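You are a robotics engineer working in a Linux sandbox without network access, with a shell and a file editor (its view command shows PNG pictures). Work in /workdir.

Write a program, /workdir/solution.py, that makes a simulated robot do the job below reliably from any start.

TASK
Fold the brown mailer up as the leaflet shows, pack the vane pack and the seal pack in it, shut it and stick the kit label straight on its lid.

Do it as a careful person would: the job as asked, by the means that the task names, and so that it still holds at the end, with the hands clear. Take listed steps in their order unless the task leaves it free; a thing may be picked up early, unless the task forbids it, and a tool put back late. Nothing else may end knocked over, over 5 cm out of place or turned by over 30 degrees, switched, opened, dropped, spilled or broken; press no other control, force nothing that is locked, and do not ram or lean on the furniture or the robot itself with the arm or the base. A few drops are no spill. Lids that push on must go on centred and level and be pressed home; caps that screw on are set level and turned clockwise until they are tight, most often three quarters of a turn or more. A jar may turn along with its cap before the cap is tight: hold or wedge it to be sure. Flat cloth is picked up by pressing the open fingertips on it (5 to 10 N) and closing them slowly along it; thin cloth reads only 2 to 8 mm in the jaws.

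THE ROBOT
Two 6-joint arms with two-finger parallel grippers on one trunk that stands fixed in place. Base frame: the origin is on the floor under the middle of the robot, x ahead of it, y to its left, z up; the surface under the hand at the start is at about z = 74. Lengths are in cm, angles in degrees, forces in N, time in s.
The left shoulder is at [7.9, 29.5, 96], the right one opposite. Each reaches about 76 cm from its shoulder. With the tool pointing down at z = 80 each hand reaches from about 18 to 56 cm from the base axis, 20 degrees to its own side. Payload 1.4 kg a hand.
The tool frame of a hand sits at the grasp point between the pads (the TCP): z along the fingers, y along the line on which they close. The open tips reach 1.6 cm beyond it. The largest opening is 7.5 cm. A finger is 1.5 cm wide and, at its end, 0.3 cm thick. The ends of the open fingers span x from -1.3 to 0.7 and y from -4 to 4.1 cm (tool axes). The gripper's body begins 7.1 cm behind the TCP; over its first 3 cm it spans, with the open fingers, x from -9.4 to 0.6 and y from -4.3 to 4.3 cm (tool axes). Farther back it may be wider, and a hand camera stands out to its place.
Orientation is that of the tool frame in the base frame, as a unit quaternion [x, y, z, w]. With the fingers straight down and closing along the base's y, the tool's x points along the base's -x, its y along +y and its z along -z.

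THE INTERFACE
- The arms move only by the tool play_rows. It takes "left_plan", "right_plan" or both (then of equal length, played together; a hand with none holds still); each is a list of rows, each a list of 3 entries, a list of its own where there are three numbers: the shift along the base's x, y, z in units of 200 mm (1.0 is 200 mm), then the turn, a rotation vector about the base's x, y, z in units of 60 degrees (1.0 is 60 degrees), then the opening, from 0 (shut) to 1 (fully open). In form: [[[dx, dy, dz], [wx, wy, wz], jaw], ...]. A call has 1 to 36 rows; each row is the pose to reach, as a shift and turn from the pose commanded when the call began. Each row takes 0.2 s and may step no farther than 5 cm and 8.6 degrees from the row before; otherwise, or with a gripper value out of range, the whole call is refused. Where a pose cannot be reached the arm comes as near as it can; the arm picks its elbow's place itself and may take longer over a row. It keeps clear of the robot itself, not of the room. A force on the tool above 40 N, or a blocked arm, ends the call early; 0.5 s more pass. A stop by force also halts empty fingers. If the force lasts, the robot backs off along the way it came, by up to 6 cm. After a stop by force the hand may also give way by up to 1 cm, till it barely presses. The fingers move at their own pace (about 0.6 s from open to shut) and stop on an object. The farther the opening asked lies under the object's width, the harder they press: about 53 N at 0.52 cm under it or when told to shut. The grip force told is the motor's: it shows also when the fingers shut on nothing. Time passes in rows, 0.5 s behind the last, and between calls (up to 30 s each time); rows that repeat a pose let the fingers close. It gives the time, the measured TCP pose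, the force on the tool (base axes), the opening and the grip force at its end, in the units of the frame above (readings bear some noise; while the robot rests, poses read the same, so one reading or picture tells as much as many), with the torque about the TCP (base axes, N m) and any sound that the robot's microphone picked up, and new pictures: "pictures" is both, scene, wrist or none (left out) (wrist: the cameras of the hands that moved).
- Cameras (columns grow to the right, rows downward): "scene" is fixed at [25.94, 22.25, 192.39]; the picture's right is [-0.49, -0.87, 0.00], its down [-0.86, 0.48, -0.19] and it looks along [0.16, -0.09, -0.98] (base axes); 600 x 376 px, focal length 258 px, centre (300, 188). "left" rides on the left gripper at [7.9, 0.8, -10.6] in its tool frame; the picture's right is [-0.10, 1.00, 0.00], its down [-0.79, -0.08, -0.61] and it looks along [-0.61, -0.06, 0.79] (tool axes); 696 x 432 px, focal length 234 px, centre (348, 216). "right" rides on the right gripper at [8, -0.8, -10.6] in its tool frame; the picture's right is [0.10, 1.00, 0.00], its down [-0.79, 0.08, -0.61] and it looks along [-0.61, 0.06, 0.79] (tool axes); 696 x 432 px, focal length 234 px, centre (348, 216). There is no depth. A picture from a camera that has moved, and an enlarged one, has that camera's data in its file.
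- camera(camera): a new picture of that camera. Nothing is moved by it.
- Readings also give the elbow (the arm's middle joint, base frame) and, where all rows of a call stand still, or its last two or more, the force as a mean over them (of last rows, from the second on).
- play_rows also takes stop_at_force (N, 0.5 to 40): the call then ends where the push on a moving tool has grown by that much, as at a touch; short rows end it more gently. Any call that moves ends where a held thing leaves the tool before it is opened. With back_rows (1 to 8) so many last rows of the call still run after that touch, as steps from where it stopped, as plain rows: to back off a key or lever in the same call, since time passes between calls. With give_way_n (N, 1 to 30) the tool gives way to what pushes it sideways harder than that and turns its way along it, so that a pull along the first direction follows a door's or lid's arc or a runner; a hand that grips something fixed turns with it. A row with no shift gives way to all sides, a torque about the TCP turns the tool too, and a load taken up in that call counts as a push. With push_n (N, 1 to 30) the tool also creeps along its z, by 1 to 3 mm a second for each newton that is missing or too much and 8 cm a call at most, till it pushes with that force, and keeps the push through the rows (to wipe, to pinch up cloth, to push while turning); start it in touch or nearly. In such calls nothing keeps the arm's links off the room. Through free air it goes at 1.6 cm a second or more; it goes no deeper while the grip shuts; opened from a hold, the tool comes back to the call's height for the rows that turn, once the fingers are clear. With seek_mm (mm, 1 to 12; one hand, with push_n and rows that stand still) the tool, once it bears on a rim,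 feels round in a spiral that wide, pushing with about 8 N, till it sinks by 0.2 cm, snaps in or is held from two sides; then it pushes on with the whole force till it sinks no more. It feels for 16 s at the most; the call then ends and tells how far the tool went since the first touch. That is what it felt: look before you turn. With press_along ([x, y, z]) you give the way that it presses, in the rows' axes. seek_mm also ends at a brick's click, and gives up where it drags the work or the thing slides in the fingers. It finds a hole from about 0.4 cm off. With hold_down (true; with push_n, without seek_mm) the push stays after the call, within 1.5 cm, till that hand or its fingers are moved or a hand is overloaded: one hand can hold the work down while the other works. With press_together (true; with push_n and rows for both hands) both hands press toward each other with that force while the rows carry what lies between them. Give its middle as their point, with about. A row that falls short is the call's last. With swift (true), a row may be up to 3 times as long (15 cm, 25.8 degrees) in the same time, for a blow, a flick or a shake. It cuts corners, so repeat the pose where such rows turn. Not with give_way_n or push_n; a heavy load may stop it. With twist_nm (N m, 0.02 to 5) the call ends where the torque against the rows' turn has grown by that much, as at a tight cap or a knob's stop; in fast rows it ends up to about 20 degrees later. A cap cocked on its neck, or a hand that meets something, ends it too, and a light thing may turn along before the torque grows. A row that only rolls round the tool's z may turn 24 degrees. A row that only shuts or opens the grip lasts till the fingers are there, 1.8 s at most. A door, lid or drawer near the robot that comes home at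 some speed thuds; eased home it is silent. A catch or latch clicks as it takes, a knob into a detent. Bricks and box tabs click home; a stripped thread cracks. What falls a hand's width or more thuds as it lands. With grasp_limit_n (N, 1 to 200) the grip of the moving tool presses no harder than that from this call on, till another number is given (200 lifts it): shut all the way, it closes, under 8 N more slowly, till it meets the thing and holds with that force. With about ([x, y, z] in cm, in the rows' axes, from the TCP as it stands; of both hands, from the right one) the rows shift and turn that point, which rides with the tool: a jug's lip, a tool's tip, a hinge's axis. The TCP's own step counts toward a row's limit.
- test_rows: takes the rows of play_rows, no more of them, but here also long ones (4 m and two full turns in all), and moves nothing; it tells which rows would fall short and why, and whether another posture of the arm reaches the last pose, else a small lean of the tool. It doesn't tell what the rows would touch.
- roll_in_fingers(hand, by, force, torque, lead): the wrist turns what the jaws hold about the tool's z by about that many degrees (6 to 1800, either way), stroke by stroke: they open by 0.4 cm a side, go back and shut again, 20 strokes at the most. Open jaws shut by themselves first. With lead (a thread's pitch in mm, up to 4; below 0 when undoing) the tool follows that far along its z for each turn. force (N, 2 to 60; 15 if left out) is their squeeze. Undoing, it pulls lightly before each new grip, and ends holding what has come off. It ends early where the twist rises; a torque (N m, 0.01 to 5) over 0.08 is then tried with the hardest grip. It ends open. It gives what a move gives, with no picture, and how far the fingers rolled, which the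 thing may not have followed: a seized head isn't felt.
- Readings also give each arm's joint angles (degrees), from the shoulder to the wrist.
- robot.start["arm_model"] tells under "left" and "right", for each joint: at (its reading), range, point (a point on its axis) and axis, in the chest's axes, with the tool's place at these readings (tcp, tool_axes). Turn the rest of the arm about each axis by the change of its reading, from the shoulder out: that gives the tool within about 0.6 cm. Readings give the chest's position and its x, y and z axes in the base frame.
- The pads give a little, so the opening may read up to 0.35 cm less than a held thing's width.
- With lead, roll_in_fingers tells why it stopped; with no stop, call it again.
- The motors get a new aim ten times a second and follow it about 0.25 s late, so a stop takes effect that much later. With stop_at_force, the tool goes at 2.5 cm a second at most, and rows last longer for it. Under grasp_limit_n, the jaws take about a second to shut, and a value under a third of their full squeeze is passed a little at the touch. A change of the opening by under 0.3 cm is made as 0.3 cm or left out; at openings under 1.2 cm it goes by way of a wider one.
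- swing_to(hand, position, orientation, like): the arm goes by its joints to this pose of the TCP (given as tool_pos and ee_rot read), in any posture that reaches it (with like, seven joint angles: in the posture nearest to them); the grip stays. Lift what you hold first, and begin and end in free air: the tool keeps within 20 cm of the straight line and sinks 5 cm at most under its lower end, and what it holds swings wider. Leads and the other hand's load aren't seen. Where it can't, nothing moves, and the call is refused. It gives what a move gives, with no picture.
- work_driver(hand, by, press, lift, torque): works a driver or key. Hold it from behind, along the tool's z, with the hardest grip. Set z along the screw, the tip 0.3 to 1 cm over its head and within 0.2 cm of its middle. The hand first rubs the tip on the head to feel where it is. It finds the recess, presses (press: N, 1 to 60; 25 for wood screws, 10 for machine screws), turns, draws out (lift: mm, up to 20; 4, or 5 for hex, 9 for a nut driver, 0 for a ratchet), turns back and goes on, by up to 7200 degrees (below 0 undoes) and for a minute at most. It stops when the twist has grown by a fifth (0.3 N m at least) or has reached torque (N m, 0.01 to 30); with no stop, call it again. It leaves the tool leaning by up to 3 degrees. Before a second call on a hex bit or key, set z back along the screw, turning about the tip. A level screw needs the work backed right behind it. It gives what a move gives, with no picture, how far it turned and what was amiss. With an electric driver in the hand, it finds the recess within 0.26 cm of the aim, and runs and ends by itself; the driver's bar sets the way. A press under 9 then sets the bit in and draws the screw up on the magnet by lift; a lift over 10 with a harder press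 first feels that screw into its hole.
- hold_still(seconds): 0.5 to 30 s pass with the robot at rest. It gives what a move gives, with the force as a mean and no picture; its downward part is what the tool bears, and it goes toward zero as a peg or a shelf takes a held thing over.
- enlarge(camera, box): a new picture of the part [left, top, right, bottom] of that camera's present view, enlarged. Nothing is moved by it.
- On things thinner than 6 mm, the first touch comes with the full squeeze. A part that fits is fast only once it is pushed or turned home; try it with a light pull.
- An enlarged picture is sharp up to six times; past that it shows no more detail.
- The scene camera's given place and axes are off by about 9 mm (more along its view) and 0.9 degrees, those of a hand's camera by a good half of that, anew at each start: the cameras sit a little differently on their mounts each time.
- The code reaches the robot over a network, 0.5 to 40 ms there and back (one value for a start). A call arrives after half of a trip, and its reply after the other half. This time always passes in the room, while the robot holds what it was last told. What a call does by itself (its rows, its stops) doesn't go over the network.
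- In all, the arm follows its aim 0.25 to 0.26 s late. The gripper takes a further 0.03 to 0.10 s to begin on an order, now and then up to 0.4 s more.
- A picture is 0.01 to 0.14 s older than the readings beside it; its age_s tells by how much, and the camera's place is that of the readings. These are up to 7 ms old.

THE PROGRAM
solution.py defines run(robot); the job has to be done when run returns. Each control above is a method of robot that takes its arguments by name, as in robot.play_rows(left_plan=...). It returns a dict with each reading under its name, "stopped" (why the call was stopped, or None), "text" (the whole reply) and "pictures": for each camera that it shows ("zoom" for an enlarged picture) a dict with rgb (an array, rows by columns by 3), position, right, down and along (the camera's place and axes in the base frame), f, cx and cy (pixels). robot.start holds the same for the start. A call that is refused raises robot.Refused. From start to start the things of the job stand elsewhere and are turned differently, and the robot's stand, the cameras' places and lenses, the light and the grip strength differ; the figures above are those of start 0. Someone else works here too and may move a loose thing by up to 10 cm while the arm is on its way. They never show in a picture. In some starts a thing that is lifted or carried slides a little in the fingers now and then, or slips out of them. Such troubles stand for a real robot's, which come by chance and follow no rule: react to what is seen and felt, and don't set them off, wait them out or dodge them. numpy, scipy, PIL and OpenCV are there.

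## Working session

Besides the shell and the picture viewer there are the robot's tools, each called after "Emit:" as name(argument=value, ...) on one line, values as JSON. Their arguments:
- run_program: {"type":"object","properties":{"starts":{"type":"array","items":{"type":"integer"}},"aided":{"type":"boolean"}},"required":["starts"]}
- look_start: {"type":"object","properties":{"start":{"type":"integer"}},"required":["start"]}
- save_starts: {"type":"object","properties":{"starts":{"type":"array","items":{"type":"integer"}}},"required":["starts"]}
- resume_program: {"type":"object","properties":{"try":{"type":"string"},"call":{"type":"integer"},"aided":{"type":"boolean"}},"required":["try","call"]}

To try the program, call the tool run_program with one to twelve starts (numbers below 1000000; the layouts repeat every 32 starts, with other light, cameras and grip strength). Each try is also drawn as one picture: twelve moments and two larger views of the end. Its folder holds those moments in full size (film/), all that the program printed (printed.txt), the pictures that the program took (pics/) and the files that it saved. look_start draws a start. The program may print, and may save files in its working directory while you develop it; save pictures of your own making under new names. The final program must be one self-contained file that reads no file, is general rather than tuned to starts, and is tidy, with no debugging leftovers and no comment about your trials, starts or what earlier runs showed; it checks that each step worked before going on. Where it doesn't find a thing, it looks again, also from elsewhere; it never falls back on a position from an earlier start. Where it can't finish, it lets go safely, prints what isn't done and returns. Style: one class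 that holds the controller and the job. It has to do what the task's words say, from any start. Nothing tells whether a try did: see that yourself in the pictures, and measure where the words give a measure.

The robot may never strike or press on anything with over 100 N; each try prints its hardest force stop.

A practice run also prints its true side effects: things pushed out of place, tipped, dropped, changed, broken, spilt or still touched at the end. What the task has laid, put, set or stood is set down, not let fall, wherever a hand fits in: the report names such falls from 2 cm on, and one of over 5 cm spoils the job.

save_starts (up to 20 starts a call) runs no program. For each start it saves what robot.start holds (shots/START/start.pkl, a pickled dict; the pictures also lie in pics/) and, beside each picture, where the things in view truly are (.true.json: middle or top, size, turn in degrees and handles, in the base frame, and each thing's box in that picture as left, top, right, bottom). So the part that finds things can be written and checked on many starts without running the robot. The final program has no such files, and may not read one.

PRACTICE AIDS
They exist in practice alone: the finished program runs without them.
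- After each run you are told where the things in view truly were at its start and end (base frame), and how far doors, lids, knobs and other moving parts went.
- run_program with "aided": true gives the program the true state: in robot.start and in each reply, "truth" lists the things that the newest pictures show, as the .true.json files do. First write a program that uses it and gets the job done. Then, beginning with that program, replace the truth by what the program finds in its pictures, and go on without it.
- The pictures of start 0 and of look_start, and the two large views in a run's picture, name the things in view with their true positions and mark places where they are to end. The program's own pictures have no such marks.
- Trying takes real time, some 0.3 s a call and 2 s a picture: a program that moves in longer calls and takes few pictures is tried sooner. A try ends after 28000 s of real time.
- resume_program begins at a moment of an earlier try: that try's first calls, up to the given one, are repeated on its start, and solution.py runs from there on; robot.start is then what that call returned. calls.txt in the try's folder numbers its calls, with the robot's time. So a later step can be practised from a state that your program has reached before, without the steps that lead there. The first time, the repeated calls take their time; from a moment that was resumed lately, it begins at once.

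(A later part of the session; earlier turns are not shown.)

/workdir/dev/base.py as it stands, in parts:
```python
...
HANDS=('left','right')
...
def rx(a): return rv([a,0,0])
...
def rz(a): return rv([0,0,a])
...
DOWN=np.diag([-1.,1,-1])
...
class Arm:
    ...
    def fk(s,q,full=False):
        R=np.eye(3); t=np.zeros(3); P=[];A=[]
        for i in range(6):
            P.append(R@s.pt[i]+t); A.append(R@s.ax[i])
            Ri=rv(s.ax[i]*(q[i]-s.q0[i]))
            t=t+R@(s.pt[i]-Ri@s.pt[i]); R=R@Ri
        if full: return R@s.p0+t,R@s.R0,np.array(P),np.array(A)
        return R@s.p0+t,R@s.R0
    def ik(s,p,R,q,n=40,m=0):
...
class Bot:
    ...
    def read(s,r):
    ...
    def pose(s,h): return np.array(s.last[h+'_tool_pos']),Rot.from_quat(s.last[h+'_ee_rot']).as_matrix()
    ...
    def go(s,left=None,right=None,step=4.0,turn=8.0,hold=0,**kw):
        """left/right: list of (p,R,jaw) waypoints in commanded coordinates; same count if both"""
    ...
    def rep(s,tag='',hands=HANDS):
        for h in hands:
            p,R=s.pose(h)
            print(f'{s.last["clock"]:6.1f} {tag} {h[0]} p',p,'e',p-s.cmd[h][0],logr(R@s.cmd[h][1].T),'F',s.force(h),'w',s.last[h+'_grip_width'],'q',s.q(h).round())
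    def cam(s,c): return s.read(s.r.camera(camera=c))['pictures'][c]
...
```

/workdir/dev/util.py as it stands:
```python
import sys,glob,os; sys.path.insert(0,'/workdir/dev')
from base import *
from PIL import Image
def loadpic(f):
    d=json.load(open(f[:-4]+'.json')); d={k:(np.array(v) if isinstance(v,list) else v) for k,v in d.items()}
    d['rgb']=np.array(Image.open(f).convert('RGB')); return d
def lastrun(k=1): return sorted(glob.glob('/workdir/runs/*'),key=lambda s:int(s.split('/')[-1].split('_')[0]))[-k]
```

```bash
cd /workdir && cat > dev/t3.py <<'E'
from util import *
R=lastrun(); print(open(R+'/out.txt').read())
L=pickle.load(open(R+'/log.pkl','rb'))
st=L[0]
for h in HANDS:
    a=Arm(st['arm_model'][h],np.array(st['chest position']))
    D=[];Tq=[]
    for r in L:
        if 'cmd' not in r: continue
        q=np.array(r[h+'_joint angles'])[[0,1,3,4,5,6]]
        pm=np.array(r[h+'_tool_pos']);Rm=Rot.from_quat(r[h+'_ee_rot']).as_matrix()
        qm,_=a.ik(pm,Rm,q); qc,e=a.ik(*r['cmd'][h],q)
        p,_,P,A=a.fk(qm,True)
        tau=np.cross(A,(p-P)/100)@np.array(r[h+'_contact_force'])+A@np.array(r[h+'_ft_torque'])
        if pm[2]<77 : D.append(np.radians(qm-qc));Tq.append(tau)
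    D=np.array(D);Tq=np.array(Tq)
    for j in range(6):
        k,c=np.polyfit(D[:,j],Tq[:,j],1); print(h,j,round(k,1),round(c,2),'res',np.std(Tq[:,j]-k*D[:,j]-c).round(2),'range',np.degrees([D[:,j].min(),D[:,j].max()]))
E
python3 dev/t3.py
```

```text
left 0 82.6 0.09 res 0.27 range [-2.35  1.26]
left 1 73.5 0.19 res 0.68 range [-4.17 -0.98]
left 2 69.2 -0.14 res 0.54 range [-2.23  0.45]
left 3 11.5 0.1 res 0.43 range [0.74 7.66]
left 4 15.5 0.03 res 0.18 range [-3.36  3.04]
left 5 10.0 0.01 res 0.06 range [-0.56  1.74]
right 0 69.1 0.03 res 0.26 range [-2.66  1.8 ]
right 1 72.7 0.16 res 0.66 range [-4.87 -1.34]
right 2 99.6 0.22 res 0.4 range [-2.16 -0.2 ]
right 3 13.6 -0.06 res 0.41 range [1.24 8.7 ]
right 4 13.5 -0.03 res 0.12 range [-4.02  3.88]
right 5 9.3 0.02 res 0.07 range [-1.17  2.17]
```

```bash
cd /workdir; ls; ls dev; cat mk.sh; cat dev/base.py; cat dev/wrap.py; cat dev/util.py; ls runs
```

```text
dev
dump.py
geo.py
m.png
mk.sh
mont.py
pics
runs
shots
solution.py
start0
base.py
e1.py
e2.py
e3.py
e4.py
e5.py
rect0.png
t1.py
t2.py
t3.py
util.py
wrap.py
#!/bin/bash
cat "${@/#/dev/}" dev/wrap.py > solution.py
import numpy as np, json, pickle, cv2
from scipy.spatial.transform import Rotation as Rot
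np.set_printoptions(precision=2,suppress=True,linewidth=200)
HANDS=('left','right')
def rv(v): return Rot.from_rotvec(np.radians(v)).as_matrix()
def rx(a): return rv([a,0,0])
def ry(a): return rv([0,a,0])
def rz(a): return rv([0,0,a])
def logr(R): return np.degrees(Rot.from_matrix(R).as_rotvec())
DOWN=np.diag([-1.,1,-1])
def unit(v):
    v=np.asarray(v,float); return v/np.linalg.norm(v)
def frame(z,x):
    z=unit(z); x=np.asarray(x,float); x=unit(x-z*(x@z)); return np.c_[x,np.cross(z,x),z]
class Arm:
    def __init__(s,model,chest):
        idx=[0,1,3,4,5,6]
        s.q0=np.array(model['at'])[idx]; s.lim=np.array(model['range'])[idx]
        s.pt=np.array(model['point'])[idx]+chest; s.ax=np.array([unit(a) for a in np.array(model['axis'])[idx]])
        s.p0=np.array(model['tcp'])+chest
        u,_,vt=np.linalg.svd(np.array(model['tool_axes'])); s.R0=(u@vt)
        s.R0=s.R0.T
    def fk(s,q,full=False):
        R=np.eye(3); t=np.zeros(3); P=[];A=[]
        for i in range(6):
            P.append(R@s.pt[i]+t); A.append(R@s.ax[i])
            Ri=rv(s.ax[i]*(q[i]-s.q0[i]))
            t=t+R@(s.pt[i]-Ri@s.pt[i]); R=R@Ri
        if full: return R@s.p0+t,R@s.R0,np.array(P),np.array(A)
        return R@s.p0+t,R@s.R0
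    def ik(s,p,R,q,n=40,m=0):
        q=np.array(q,float)
        for _ in range(n):
            pp,RR,P,A=s.fk(q,True)
            e=np.r_[p-pp,np.radians(logr(R@RR.T))*20]
            if np.linalg.norm(e)<.01: break
            J=np.r_[np.cross(A,pp-P).T,A.T*20]
            d=np.degrees(np.linalg.solve(J.T@J+np.eye(6)*.5,J.T@e))
            d*=min(1,25/np.abs(d).max())
            q=np.clip(q+d,s.lim[:,0]+m,s.lim[:,1]-m)
        return q,np.linalg.norm(e)
class Bot:
    def __init__(s,robot):
        global BOT; BOT=s; s.r=robot; s.last=robot.start; s.cmd={}; s.jaw={}; s.truth={}; s.log=[]
        s.read(robot.start)
        if 'arm_model' in robot.start:
            s.arm={h:Arm(robot.start['arm_model'][h],np.array(robot.start['chest position'])) for h in HANDS}
        for h in HANDS: s.cmd[h]=s.pose(h); s.jaw[h]=s.last[h+'_grip_width']/7.5
    def read(s,r):
        if 'left_tool_pos' in r: s.last=r
        for l in r['text'].split('\n'):
            if not l.startswith(('clock','left_','right_','chest','left joints allow','right joints allow','taken','truth')) and 'it has an f' not in l and l.strip(): print('   >>',l[:400])
        if r.get('truth'):
            for t in r['truth']: s.truth[t['name'].replace('brown mailer ','')]=t
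            s.seen=[t['name'].replace('brown mailer ','') for t in r['truth']]
        s.log.append({k:v for k,v in r.items() if k!='pictures'}|{'cams':{c:{k:v for k,v in p.items() if k!='rgb'} for c,p in (r.get('pictures') or {}).items()}})
        return r
    def save(s): pickle.dump(s.log,open('log.pkl','wb'))
    def pose(s,h): return np.array(s.last[h+'_tool_pos']),Rot.from_quat(s.last[h+'_ee_rot']).as_matrix()
    def q(s,h): return np.array(s.last[h+'_joint angles'])[[0,1,3,4,5,6]]
    def force(s,h): return np.array(s.last[h+'_contact_force'])
    def go(s,left=None,right=None,step=4.0,turn=8.0,hold=0,**kw):
        """left/right: list of (p,R,jaw) waypoints in commanded coordinates; same count if both"""
        W={h:w for h,w in (('left',left),('right',right)) if w is not None}
        W={h:([w] if isinstance(w,tuple) else w) for h,w in W.items()}
        n=max(len(w) for w in W.values())
        cur={h:(*s.cmd[h],s.jaw[h]) for h in W}; rows={h:[] for h in W}
        for i in range(n):
            nxt={}
            for h,w in W.items():
                t=list(w[min(i,len(w)-1)])+[None]*2
                nxt[h]=tuple(cur[h][j] if t[j] is None else t[j] for j in range(3))
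            k=max(1,*[int(np.ceil(max(np.linalg.norm(np.array(nxt[h][0])-cur[h][0])/step,np.linalg.norm(logr(nxt[h][1]@cur[h][1].T))/turn)-1e-6)) for h in W])
            for h in W:
                a,b=cur[h],nxt[h]; w=logr(b[1]@a[1].T)
                for j in range(1,k+1):
                    f=j/k; rows[h].append((a[0]+(np.array(b[0])-a[0])*f,rv(w*f)@a[1],a[2]+(b[2]-a[2])*f))
                cur[h]=(np.array(b[0],float),b[1],b[2])
        for h in W: rows[h]+=[rows[h][-1]]*hold
        N=len(next(iter(rows.values()))); i=0
        while i<N:
            j=min(N,i+36)
            for h in W:
                for k in range(i,j):
                    if np.linalg.norm(logr(rows[h][k][1]@s.cmd[h][1].T))>170: j=k;break
            a={}
            for h in W:
                p0,R0=s.cmd[h]
                a[h+'_plan']=[[((p-p0)/20).tolist(),(logr(R@R0.T)/60).tolist(),float(np.clip(g,0,1))] for p,R,g in rows[h][i:j]]
            k2=dict(kw)
            if j<N: k2.pop('pictures',None)
            r=s.read(s.r.play_rows(**a,**k2))
            for h in W: s.cmd[h]=rows[h][j-1][:2]; s.jaw[h]=rows[h][j-1][2]
            s.log[-1]['cmd']=dict(s.cmd)
            if r['stopped'] or 'out of reach' in r['text']:
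                print('STOPPED',r['stopped'])
                for h in W: s.cmd[h]=s.pose(h)
                return r
            i=j
        return r
    def rep(s,tag='',hands=HANDS):
        for h in hands:
            p,R=s.pose(h)
            print(f'{s.last["clock"]:6.1f} {tag} {h[0]} p',p,'e',p-s.cmd[h][0],logr(R@s.cmd[h][1].T),'F',s.force(h),'w',s.last[h+'_grip_width'],'q',s.q(h).round())
    def cam(s,c): return s.read(s.r.camera(camera=c))['pictures'][c]
    def zoom(s,c,box): return s.read(s.r.enlarge(camera=c,box=[int(round(b)) for b in box]))['pictures']['zoom']
    def zoom_at(s,pic,P,k,c='scene'):
        u,v=proj(pic,P); H,W=pic['rgb'].shape[:2]; w,h=W/k,H/k
        u=np.clip(u,w/2,W-w/2); v=np.clip(v,h/2,H-h/2)
        return s.zoom(c,[u-w/2,v-h/2,u+w/2,v+h/2])
    def angles(s):
        return ' '.join(f"{''.join(w[0] for w in n.split()) if n not in ('lid',) else n}={s.truth[n]['now']:.0f}" for n in sorted(s.seen) if 'now' in s.truth[n])
def proj(pic,P):
    d=np.asarray(P,float)-pic['position']
    z=d@np.array(pic['along'])
    return np.stack([pic['cx']+pic['f']*(d@np.array(pic['right']))/z,pic['cy']+pic['f']*(d@np.array(pic['down']))/z],-1)
import sys
if "__file__" not in globals() or "dev" not in __file__: sys.stdout=open("out.txt","w",buffering=1)

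_run=run
def run(robot):
    try: _run(robot)
    except Exception:
        import traceback; print(traceback.format_exc())
    finally: BOT.save()
import sys,glob,os; sys.path.insert(0,'/workdir/dev')
from base import *
from PIL import Image
def loadpic(f):
    d=json.load(open(f[:-4]+'.json')); d={k:(np.array(v) if isinstance(v,list) else v) for k,v in d.items()}
    d['rgb']=np.array(Image.open(f).convert('RGB')); return d
def lastrun(k=1): return sorted(glob.glob('/workdir/runs/*'),key=lambda s:int(s.split('/')[-1].split('_')[0]))[-k]
002_start4
003_start5
004_start4
005_start5
006_start5
007_start5
008_start5
009_start5
010_start5
011_start5
012_start5
013_start9
014_start9
015_start9
016_start9
017_start9
018_start5
```

View /workdir/start0/pics/000_scene.png

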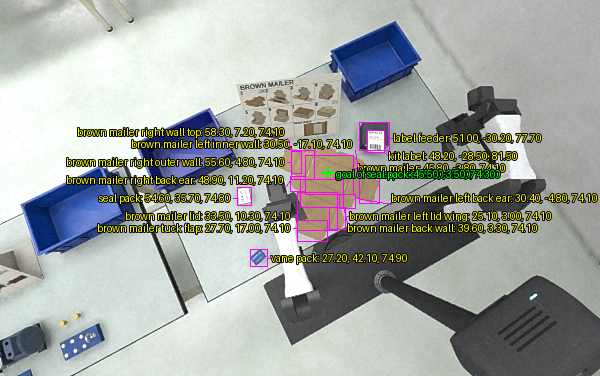

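```bash
cd /workdir; cat dev/e4.py; echo ------; cat dev/e5.py; echo -----; cat dev/e3.py; ls runs/002_start4/pics runs/003_start5/pics runs/004_start4/pics; cat dump.py; cat mont.py
```

```text
def run(robot):
    b=Bot(robot)
    m=b.truth['brown mailer']; c=np.array(m['centre']); c[2]=74; B=rz(m['yaw'])
    W=lambda x,y,z: c+B@[x,y,z]
    def T(p,R,y=0,x=0): return p-R@[x,y,1.6]
    RL=rx(-30)@DOWN
    b.go(left=(T(W(-3,0,2),RL),RL,0))
    b.go(left=(T(W(-3,0,-4),RL),RL,0),step=0.5)
    fw=lambda:print('  fw',b.truth['front wall']['now'] if 'front wall' in b.seen else None,b.truth['left front ear']['now'],b.truth['brown mailer']['centre'],b.truth['brown mailer']['tilt'],b.force('left'))
    def P(y,z,t=2): 
        R=rx(t)@rz(-4)@DOWN
        return (T(W(-4,y,z),R,0,0),R,0)
    A=lambda r,a,t=2:P(-6.15-r*np.cos(np.radians(a)),0.15+r*np.sin(np.radians(a)),t)
    b.go(right=P(-14,2))
    b.go(right=P(-14,-0.8),step=.5)
    z0=(b.pose('right')[0]-P(-14,0)[0])[2]
    b.go(right=[P(-12,z0-.25),P(-9.5,z0-.25,6)],step=0.5)
    b.rep(f'z0={z0:.2f}',['right'])
    for y,z,t in ((-9.5,2.5,10),(-9,3.5,18),(-8.5,4.5,25),(-7.5,5,30)):
        b.go(right=P(y,z,t),step=1,pictures='wrist');b.rep(f'{y} {z}',['right']); fw()
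    if b.truth['front wall']['now']<5: return
    b.go(right=[A(9,30,30)],step=1,pictures='wrist');b.rep('rel',['right']); fw()
    for a in (75,100,125,150):
        b.go(right=[A(7,5,30),A(4.5,15,30)]+[A(4.5,t,30) for t in np.arange(25,a+1,12.5)],step=1,pictures='wrist');b.rep(f'{a}',['right']); fw()
        b.go(right=[A(4.5,t,30) for t in np.arange(a,24,-12.5)]+[A(7,10,30)],step=1,pictures='wrist'); fw()
        b.read(robot.hold_still(seconds=10)); b.cam('right'); fw()
------
def run(robot):
    b=Bot(robot)
    def T(p,R,y=0,x=0): return np.array(p,float)-R@[x,y,1.6]
    for h,sg,pos in (('left',1,[40,27]),('right',-1,[36,-30])):
        for R in (DOWN,rz(-70*sg)@DOWN,rx(-30*sg)@DOWN):
            P=lambda x,y,z:{h:(T([pos[0]+x,pos[1]+y,74+z],R),R,0)}
            b.go(**P(0,0,2),pictures='wrist')
            b.go(**P(0,0,-1),step=.5,hold=2)
            b.go(**P(0,0,-3),step=1,hold=2,pictures='wrist')
            for d in ((1.5,0),(-1.5,0),(0,1.5),(0,-1.5)):
                b.go(**P(*d,-3),step=1,hold=2)
            b.go(**P(0,0,8))
        b.go(**{h:(np.array([30,42*sg,100.]),DOWN,1)})
    for h,sg in (('left',1),('right',-1)):
        for p,R in (([38,5*sg,88],DOWN),([38,5*sg,80],DOWN),([38,5*sg,80],rz(-60*sg)@DOWN),([38,5*sg,80],rz(-120*sg)@DOWN),([38,5*sg,80],rz(40*sg)@DOWN),([38,5*sg,80],rx(-35*sg)@DOWN),([48,5*sg,80],ry(-25)@DOWN),([30,15*sg,80],DOWN),([34,-5*sg,80],DOWN)):
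            b.go(**{h:(np.array(p,float),R,0)},pictures='wrist')
        b.go(**{h:(np.array([30,42*sg,100.]),DOWN,1)})
-----
def run(robot):
    b=Bot(robot)
    m=b.truth['brown mailer']; c=np.array(m['centre']); c[2]=74; B=rz(m['yaw'])
    W=lambda x,y,z: c+B@[x,y,z]
    def T(p,R,y=0,x=0): return p-R@[x,y,1.6]
    RL=rx(-20)@DOWN
    b.go(left=(T(W(-2,0,2),RL),RL,0))
    b.go(left=(T(W(-2,0,-3),RL),RL,0),step=0.5)
    for kind,tilt,g in (('y',3,0.6),('y',12,0.6),('x',0,0),('x',8,0),('y',15,0)):
      for depth in (0.7,1.5):
        RR=rx(tilt)@DOWN if kind=='y' else rx(tilt)@rz(-90)@DOWN
        y=-3.75*g
        P=lambda x,z:(T(W(x,0,z),RR,y,0.5 if kind=='x' else 0),RR,g)
        b.go(right=P(24.5,2))
        b.go(right=P(24.5,-0.6),step=.5)
        z0=(b.pose('right')[0]-P(25,0)[0])[2]
        b.go(right=P(23.2-depth,z0-.25),step=0.5)
        b.rep(f'{kind} {tilt} {g} d{depth} z0={z0:.2f}',['right'])
        b.go(right=P(23.2-depth,z0+1.8),step=0.3)
        b.rep(f'   lift',['right'])
        b.zoom('right',[250,130,410,230]);print('   ',b.angles(),b.truth['brown mailer']['centre'])
        b.go(right=[P(25,3)])
    b.save()
runs/002_start4/pics:
000_left.json
000_left.png
000_right.json
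000_right.png
000_scene.json
000_scene.png
001_scene.json
001_scene.png
002_zoom.json
002_zoom.png
003_zoom.json
003_zoom.png
004_zoom.json
004_zoom.png
005_zoom.json
005_zoom.png
006_zoom.json
006_zoom.png
007_zoom.json
007_zoom.png

runs/003_start5/pics:
000_left.json
000_left.png
000_right.json
000_right.png
000_scene.json
000_scene.png
001_left.json
001_left.png
001_right.json
001_right.png
001_scene.json
001_scene.png
002_zoom.json
002_zoom.png
003_zoom.json
003_zoom.png
004_zoom.json
004_zoom.png
005_zoom.json
005_zoom.png
006_zoom.json
006_zoom.png
007_zoom.json
007_zoom.png
008_zoom.json
008_zoom.png
009_left.json
009_left.png
009_right.json
009_right.png
010_left.json
010_left.png
010_right.json
010_right.png
012_left.json
012_left.png
012_right.json
012_right.png

runs/004_start4/pics:
000_left.json
000_left.png
000_right.json
000_right.png
000_scene.json
000_scene.png
001_scene.json
001_scene.png
002_zoom.json
002_zoom.png
003_zoom.json
003_zoom.png
004_zoom.json
004_zoom.png
006_zoom.json
006_zoom.png
009_zoom.json
009_zoom.png
011_zoom.json
011_zoom.png
013_zoom.json
013_zoom.png
017_zoom.json
017_zoom.png
import json,sys,glob,pickle
def allthings(s):
    d={}
    for f in sorted(glob.glob(f'shots/{s}/pics/*.true.json')):
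        for t in json.load(open(f))['things']:
            d.setdefault(t['name'],t)
    return d
if __name__=='__main__':
    for s in range(16):
        d=allthings(s)
        print('---',s)
        for n,t in d.items():
            if 'moves' not in t: print('  ',n,t.get('centre',t.get('top')),t['size'],t['yaw'])
import sys,glob
from PIL import Image,ImageDraw
def mont(fs,cols=3,scale=1.0,out='m.png'):
    ims=[Image.open(f).convert('RGB') for f in fs]
    ims=[im.resize((int(im.width*scale),int(im.height*scale)),Image.LANCZOS) for im in ims]
    w=max(i.width for i in ims);h=max(i.height for i in ims)
    W=Image.new('RGB',(w*cols,h*((len(ims)+cols-1)//cols)))
    for i,im in enumerate(ims):
        ImageDraw.Draw(im).text((3,3),fs[i].split('/')[-1],fill=(255,0,0))
        W.paste(im,(w*(i%cols),h*(i//cols)))
    W.save(out)
if __name__=='__main__':
    mont(sys.argv[3:],int(sys.argv[1]),float(sys.argv[2]))
```

View /workdir/dev/rect0.png

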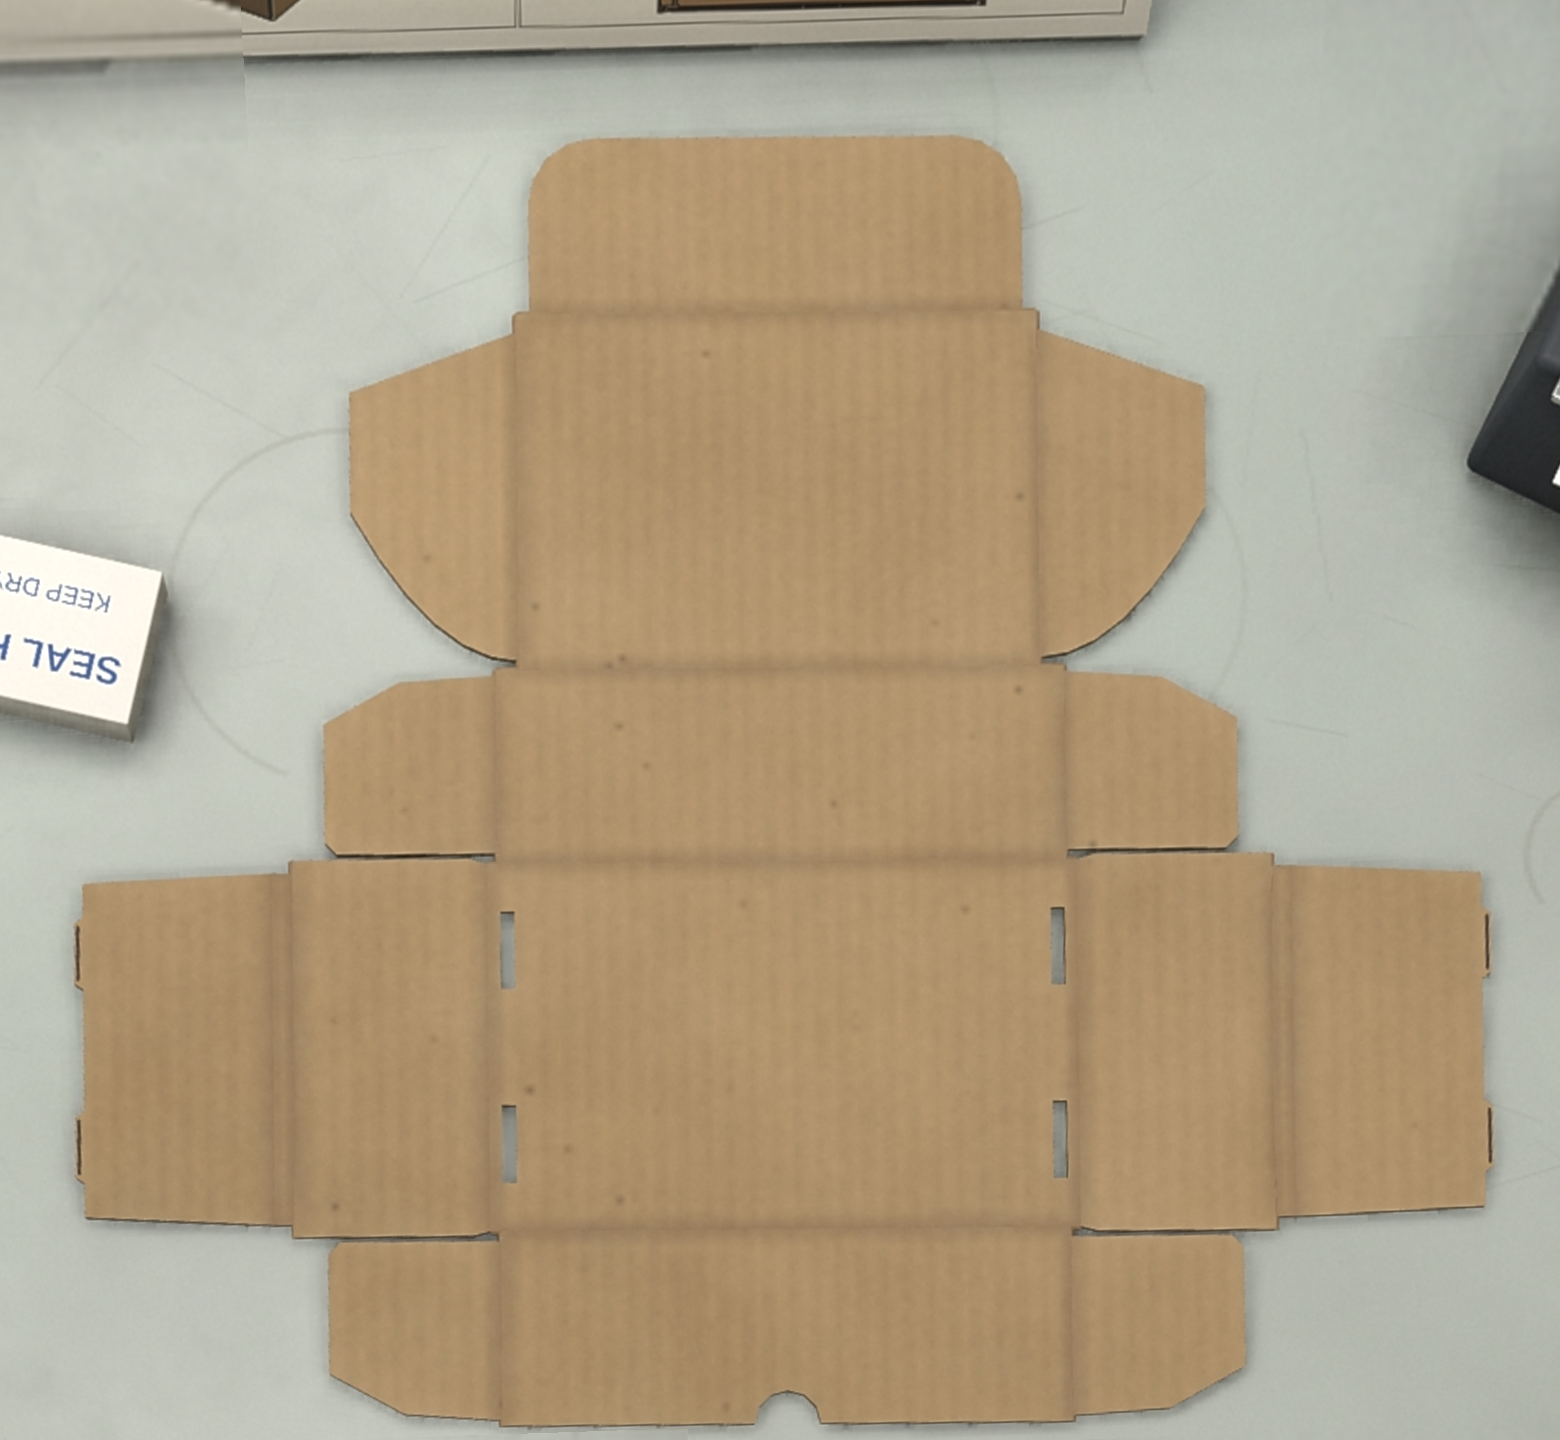

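```bash
cd /workdir; python mont.py 3 0.8 runs/002_start4/pics/00[2-7]_zoom.png; cat shots/5/pics/000_scene.true.json | head -c 3000; python dump.py | grep -E "^---|mailer \[" | paste - -
```

```text
{"time_s": 0.0, "things": [{"name": "brown mailer", "centre": [38.9, -1.4, 74.1], "size": [19.6, 12.3, 0.3], "yaw": -93.0, "tilt": 0, "foot_top_z": [74.0, 74.3], "box": [300, 207, 392, 265]}, {"name": "vane pack", "centre": [37.3, 35.7, 74.9], "size": [5.8, 4.6, 1.8], "yaw": -81.0, "tilt": 0, "foot_top_z": [74.0, 75.8], "box": [159, 232, 190, 259]}, {"name": "brown mailer inside", "top": [39.3, -1.4, 74.3], "size": [15.2, 9.6], "yaw": -93.0}, {"name": "seal pack", "centre": [53.7, 22.4, 74.8], "size": [7.0, 5.2, 1.7], "yaw": 74.0, "tilt": 0, "foot_top_z": [74.0, 75.7], "box": [220, 159, 256, 189]}, {"name": "kit label", "centre": [55.7, -31.2, 81.5], "size": [7.6, 10.0, 0.0], "yaw": -119.0, "tilt": 0, "foot_top_z": [81.4, 81.6], "box": [461, 124, 506, 156]}, {"name": "brown mailer right front ear", "centre": [29.1, -13.2, 74.1], "handles": [[29.4, -15.4, 74.1]], "moves": "turns", "axis": [-1.0, 0.04, 0.0], "pivot": [29.0, -10.4, 74.1], "now": -0.0, "shut_open": [90.0, 0.0], "box": [391, 266, 419, 295]}, {"name": "brown mailer right outer wall", "centre": [38.3, -14.4, 74.1], "moves": "turns", "axis": [-1.0, 0.04, 0.0], "pivot": [38.5, -11.2, 74.1], "now": 0.0, "shut_open": [90.0, 0.0], "box": [390, 213, 423, 266]}, {"name": "brown mailer right wall top", "centre": [38.2, -18.0, 74.1], "moves": "turns", "axis": [-1.0, 0.04, 0.0], "pivot": [38.2, -17.7, 74.1], "now": 0.0, "shut_open": [90.0, 0.0], "box": [421, 238, 426, 264]}, {"name": "brown mailer front wall", "centre": [29.6, -0.9, 74.1], "moves": "turns", "axis": [0.04, 1.0, 0.0], "pivot": [32.8, -1.1, 74.1], "now": 0.0,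 "shut_open": [90.0, 0.0], "box": [301, 262, 392, 295]}, {"name": "brown mailer right inner wall", "centre": [38.0, -21.5, 74.1], "handles": [[37.9, -24.0, 74.1]], "moves": "turns", "axis": [-1.0, 0.04, 0.0], "pivot": [38.1, -18.3, 74.1], "now": 0.0, "shut_open": [90.0, 0.0], "box": [424, 241, 456, 264]}, {"name": "brown mailer right back ear", "centre": [47.6, -14.0, 74.1], "handles": [[47.1, -16.2, 74.1]], "moves": "turns", "axis": [-1.0, 0.04, 0.0], "pivot": [48.0, -11.3, 74.1], "now": 0.0, "shut_open": [90.0, 0.0]}, {"name": "brown mailer back wall", "centre": [48.3, -1.8, 74.1], "moves": "turns", "axis": [-0.04, -1.0, 0.0], "pivot": [45.1, -1.6, 74.1], "now": -0.0, "shut_open": [90.0, 0.0], "box": [303, 181, 389, 210]}, {"name": "brown mailer left front ear", "centre": [30.2, 11.3, 74.1], "handles": [[30.7, 13.5, 74.1]], "moves": "turns", "axis": [1.0, -0.04, 0.0], "pivot": [29.9, 8.6, 74.1], "now": -0.0, "shut_open": [90.0, 0.0], "box": [274, 263, 302, 292]}, {"name": "brown mailer left outer wall", "centre": [39.5, 11.7, 74.1], "moves": "turns", "axis": [1.0, -0.04, 0.0], "pivot": [39.4, 8.5, 74.1], "now": 0.0, "shut_open": [90.0, 0.0], "box": [269, 206, 302, 263]}, {"name": "brown mailer right lid wing", "centre": [57.1, -13.3, 74.1], "handles": [[58.3, -15.7, 74.1]], "moves": "turns", "axis": [-1.0, 0.04, 0.0], "pivot": [57.0, -10.9, 74.1], "now": 0.0, "shut_open": [90.--- 0	   brown mailer [45.8, -3.8, 74.1] [19.6, 12.3, 0.3] 41.0
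--- 1	   brown mailer [45.1, 13.5, 74.1] [19.6, 12.3, 0.3] -56.0
--- 2	   brown mailer [34.1, 1.3, 74.1] [19.6, 12.3, 0.3] -71.0
--- 3	   brown mailer [41.6, 1.1, 74.1] [19.6, 12.3, 0.3] -24.0
--- 4	   brown mailer [45.4, -2.4, 74.1] [19.6, 12.3, 0.3] -125.0
--- 5	   brown mailer [38.9, -1.4, 74.1] [19.6, 12.3, 0.3] -93.0
--- 6	   brown mailer [40.9, 10.3, 74.1] [19.6, 12.3, 0.3] -135.0
--- 7	   brown mailer [47.1, -5.3, 74.1] [19.6, 12.3, 0.3] -39.0
--- 8	   brown mailer [43.8, 7.1, 74.1] [19.6, 12.3, 0.3] -4.0
--- 9	   brown mailer [45.4, 6.8, 74.1] [19.6, 12.3, 0.3] -4.0
--- 10	   brown mailer [46.4, -2.4, 74.1] [19.6, 12.3, 0.3] 102.0
--- 11	   brown mailer [36.5, 9.1, 74.1] [19.6, 12.3, 0.3] -98.0
--- 12	   brown mailer [40.5, 12.7, 74.1] [19.6, 12.3, 0.3] 106.0
--- 13	   brown mailer [29.0, 14.0, 74.1] [19.6, 12.3, 0.3] -84.0
--- 14	   brown mailer [34.0, -7.3, 74.1] [19.6, 12.3, 0.3] -105.0
--- 15	   brown mailer [37.9, 6.2, 74.1] [19.6, 12.3, 0.3] -164.0
```

View /workdir/m.png

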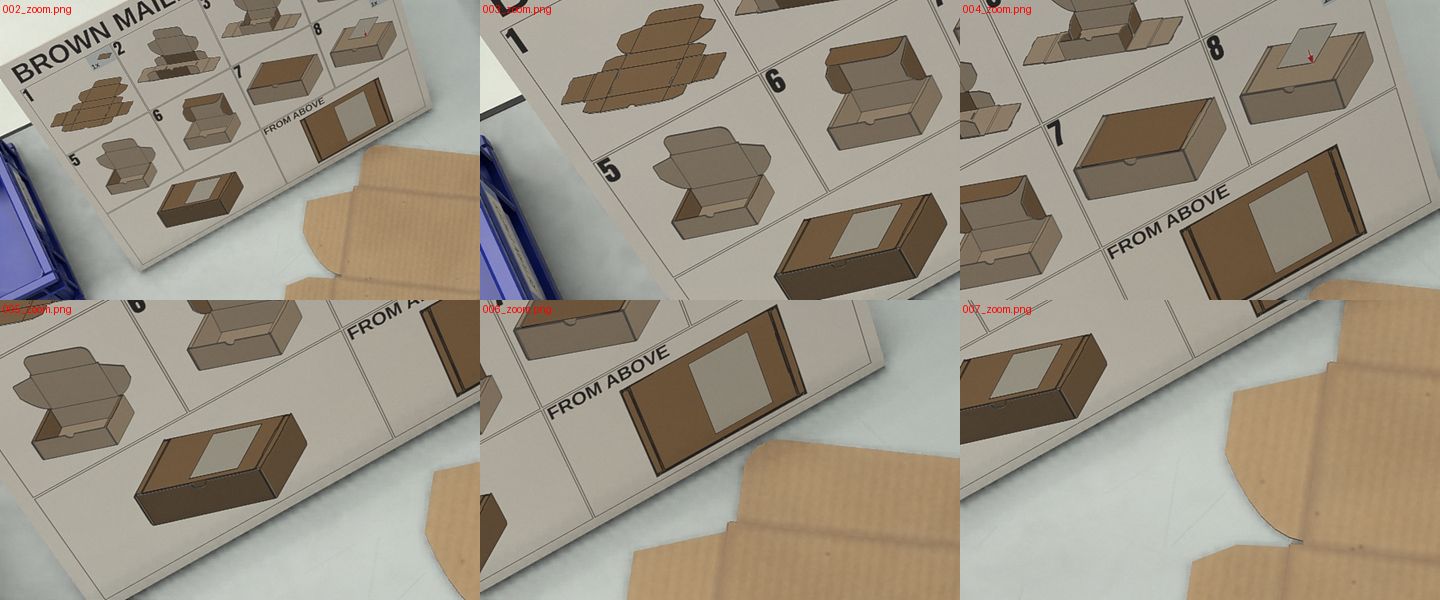

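```bash
cd /workdir; cat >> dev/base.py <<'EOF'
KJ=np.array([80,80,80,12,14,10.])
def T(p,R,y=0,x=0): return np.array(p,float)-R@[x,y,1.6]
def ff(b,h,p,R,F,tip=None):
    a=b.arm[h]; q,e=a.ik(np.array(p,float),R,b.q(h)); pp,RR,P,A=a.fk(q,True)
    tip=pp+RR@[0,0,1.6]
    dq=np.degrees(np.cross(A,tip-P)@np.array(F,float)/100/KJ)
    p2,R2=a.fk(q+dq)
    return p+p2-pp,R2@RR.T@R
EOF
cat > dev/e6.py <<'EOF'
def run(robot):
    b=Bot(robot)
    m=b.truth['brown mailer']; c=np.array(m['centre']); c[2]=74; B=rz(m['yaw'])
    W=lambda x,y,z: c+B@[x,y,z]
    RL=rx(-25)@DOWN
    b.go(left=(T(W(1,0,2),RL),RL,0))
    b.go(left=(T(W(1,0,0),RL),RL,0),step=0.5)
    b.go(left=(*ff(b,'left',T(W(1,0,0.3),RL),RL,[0,0,-15]),0),step=0.5)
    b.rep('hold',['left'])
    def show(tag):
        b.cam('scene'); b.rep(tag,['right']); t=b.truth
        print('    ',[t[n]['now'] if n in b.seen else None for n in ('right outer wall','right wall top','right inner wall')],t['brown mailer']['centre'],t['brown mailer']['tilt'],t['brown mailer']['yaw'])
    def P(x,z,t=0): 
        R=rx(t)@rz(-3)@DOWN
        return (T(W(x,0,z),R,0,0),R,0)
    b.go(right=P(25,2))
    b.go(right=P(25,-0.8),step=.5)
    z0=(b.pose('right')[0]-P(25,0)[0])[2]
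    b.go(right=[P(23.3-1.3,z0-.25)],step=0.5)
    show(f'z0={z0:.2f}')
    b.go(right=[P(21.8,2.5,5),P(21,4.5,20),P(19.5,6,35)],step=1); show('lift')
    if b.truth['right outer wall']['now']<3: return
    b.go(right=[P(17,4,45),P(15.5,2.5,45)],step=1); show('under')
    A=lambda a,r=5,t=40:P(9.8+r*np.cos(np.radians(a))+.4,0.15+r*np.sin(np.radians(a)),t)
    for a in (30,45,60,90,120):
        b.go(right=[A(t) for t in np.arange(15,a+1,15)],step=1); show(f'{a}')
        b.go(right=[A(t) for t in np.arange(a,14,-15)]+[P(16,1,40)],step=1); show('rel')
    b.read(robot.hold_still(seconds=20)); show('20s')
EOF
./mk.sh base.py e6.py
```

```text
(no output)
```

Emit:
run_program(starts=[5], aided=true)

```text
start 5: the program ran to its end; ended at 15 s after 9 calls; force stops 0; side effects: sk box is still touched; picture: runs/019_start5/film.png
truly, at the start (base frame, cm): brown mailer middle [38.9, -1.4, 74.1], turned -93.0 degrees; vane pack middle [37.3, 35.7, 74.9], turned -81.0 degrees; brown mailer inside top [39.3, -1.4, 74.3], turned -93.0 degrees; seal pack middle [53.7, 22.4, 74.8], turned 74.0 degrees; kit label middle [55.7, -31.2, 81.5], turned -119.0 degrees; brown mailer right front ear middle [29.1, -13.2, 74.1], turned to -0.0 degrees (shut 90.0, open 0.0); brown mailer right outer wall middle [38.3, -14.4, 74.1], turned to 0.0 degrees (shut 90.0, open 0.0); brown mailer right wall top middle [38.2, -18.0, 74.1], turned to 0.0 degrees (shut 90.0, open 0.0); brown mailer front wall middle [29.6, -0.9, 74.1], turned to 0.0 degrees (shut 90.0, open 0.0); brown mailer right inner wall middle [38.0, -21.5, 74.1], turned to 0.0 degrees (shut 90.0, open 0.0); brown mailer right back ear middle [47.6, -14.0, 74.1], turned to 0.0 degrees (shut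 90.0, open 0.0); brown mailer back wall middle [48.3, -1.8, 74.1], turned to -0.0 degrees (shut 90.0, open 0.0); brown mailer left front ear middle [30.2, 11.3, 74.1], turned to -0.0 degrees (shut 90.0, open 0.0); brown mailer left outer wall middle [39.5, 11.7, 74.1], turned to 0.0 degrees (shut 90.0, open 0.0); brown mailer right lid wing middle [57.1, -13.3, 74.1], turned to 0.0 degrees (shut 90.0, open 0.0); brown mailer lid middle [57.5, -2.2, 74.1], turned to -0.0 degrees (shut 90.0, open 0.0)
truly, at the end (base frame, cm): brown mailer middle [38.9, -1.4, 74.1], turned -93.0 degrees; vane pack middle [37.3, 35.7, 74.9], turned -81.0 degrees; brown mailer inside top [39.3, -1.4, 74.3], turned -93.0 degrees; seal pack middle [53.7, 22.4, 74.8], turned 74.0 degrees; kit label middle [55.7, -31.2, 81.5], turned -119.0 degrees; brown mailer right inner wall middle [38.0, -21.5, 74.3], turned to 0.9 degrees (shut 90.0, open 0.0); brown mailer right wall top middle [38.2, -18.0, 74.2], turned to 0.8 degrees (shut 90.0, open 0.0); brown mailer back wall middle [48.3, -1.8, 74.1], turned to 0.0 degrees (shut 90.0, open 0.0); brown mailer front wall middle [29.5, -0.9, 74.1], turned to 0.0 degrees (shut 90.0, open 0.0); brown mailer right outer wall middle [38.3, -14.4, 74.1], turned to 0.0 degrees (shut 90.0, open 0.0); brown mailer left outer wall middle [39.5, 11.7, 74.1], turned to 0.0 degrees (shut 90.0, open 0.0); brown mailer left back ear middle [48.7, 10.5, 74.1], turned to 0.0 degrees (shut 90.0, open 0.0); brown mailer right front ear middle [29.1, -13.2, 74.2], turned to 0.0 degrees (shut 90.0, open 0.0); brown mailer right back ear middle [47.6, -14.0, 74.1], turned to 0.0 degrees (shut 90.0, open 0.0); brown mailer left front ear middle [30.2, 11.3, 74.2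], turned to 0.0 degrees (shut 90.0, open 0.0); brown mailer left wall top middle [39.7, 15.3, 74.2], turned to -0.0 degrees (shut 90.0, open 0.0)
truly, parts that move: brown mailer right front ear turns from 90 (shut) to 0 (open) degrees: -0 at the start, -0 to -0 on the way, 0 at the end; brown mailer right outer wall turns from 90 (shut) to 0 (open) degrees: 0 at the start, 0 to 0 on the way, 0 at the end; brown mailer right wall top turns from 90 (shut) to 0 (open) degrees: 0 at the start, 0 to 0.8 on the way, 0.8 at the end; brown mailer front wall turns from 90 (shut) to 0 (open) degrees: 0 at the start, 0 to 0 on the way, 0 at the end; brown mailer right inner wall turns from 90 (shut) to 0 (open) degrees: 0 at the start, 0 to 0.9 on the way, 0.9 at the end; brown mailer right back ear turns from 90 (shut) to 0 (open) degrees: 0 at the start, 0 to 0 on the way, 0 at the end; brown mailer back wall turns from 90 (shut) to 0 (open) degrees: -0 at the start, -0 to -0 on the way, 0 at the end; brown mailer left front ear turns from 90 (shut) to 0 (open) degrees: -0 at the start, -0 to -0 on the way, 0 at the end
```

```bash
cd /workdir; R=$(ls -d runs/* | tail -1); cat $R/out.txt
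```

```text
   8.0 hold l p [38.98 -1.65 76.04] e [ 2.77 -3.44  5.19] [-9.34 -3.97  0.36] F [ 2.7 -0.1 15.3] w 0.0 q [33. 50. 89. 26. 69. 36.]
  13.4 z0=-0.07 r p [ 37.71 -24.62  75.58] e [-0.04 -1.25  0.3 ] [-2.52 -0.05  0.25] F [-3.  -3.4  3.3] w 0.0 q [  9.  38. 109.  34.  92.  12.]
     [0.0, -0.0, -0.0] [38.9, -1.4, 74.1] 0 -93.0
  15.4 lift r p [ 38.01 -21.88  81.35] e [ 0.13 -0.09  0.04] [-0.32 -0.49 -0.28] F [-1.3  1.1  0.2] w 0.0 q [ -2.  34. 108.  39.  55.   0.]
     [0.0, 0.8, 0.9] [38.9, -1.4, 74.1] 0 -93.0
```

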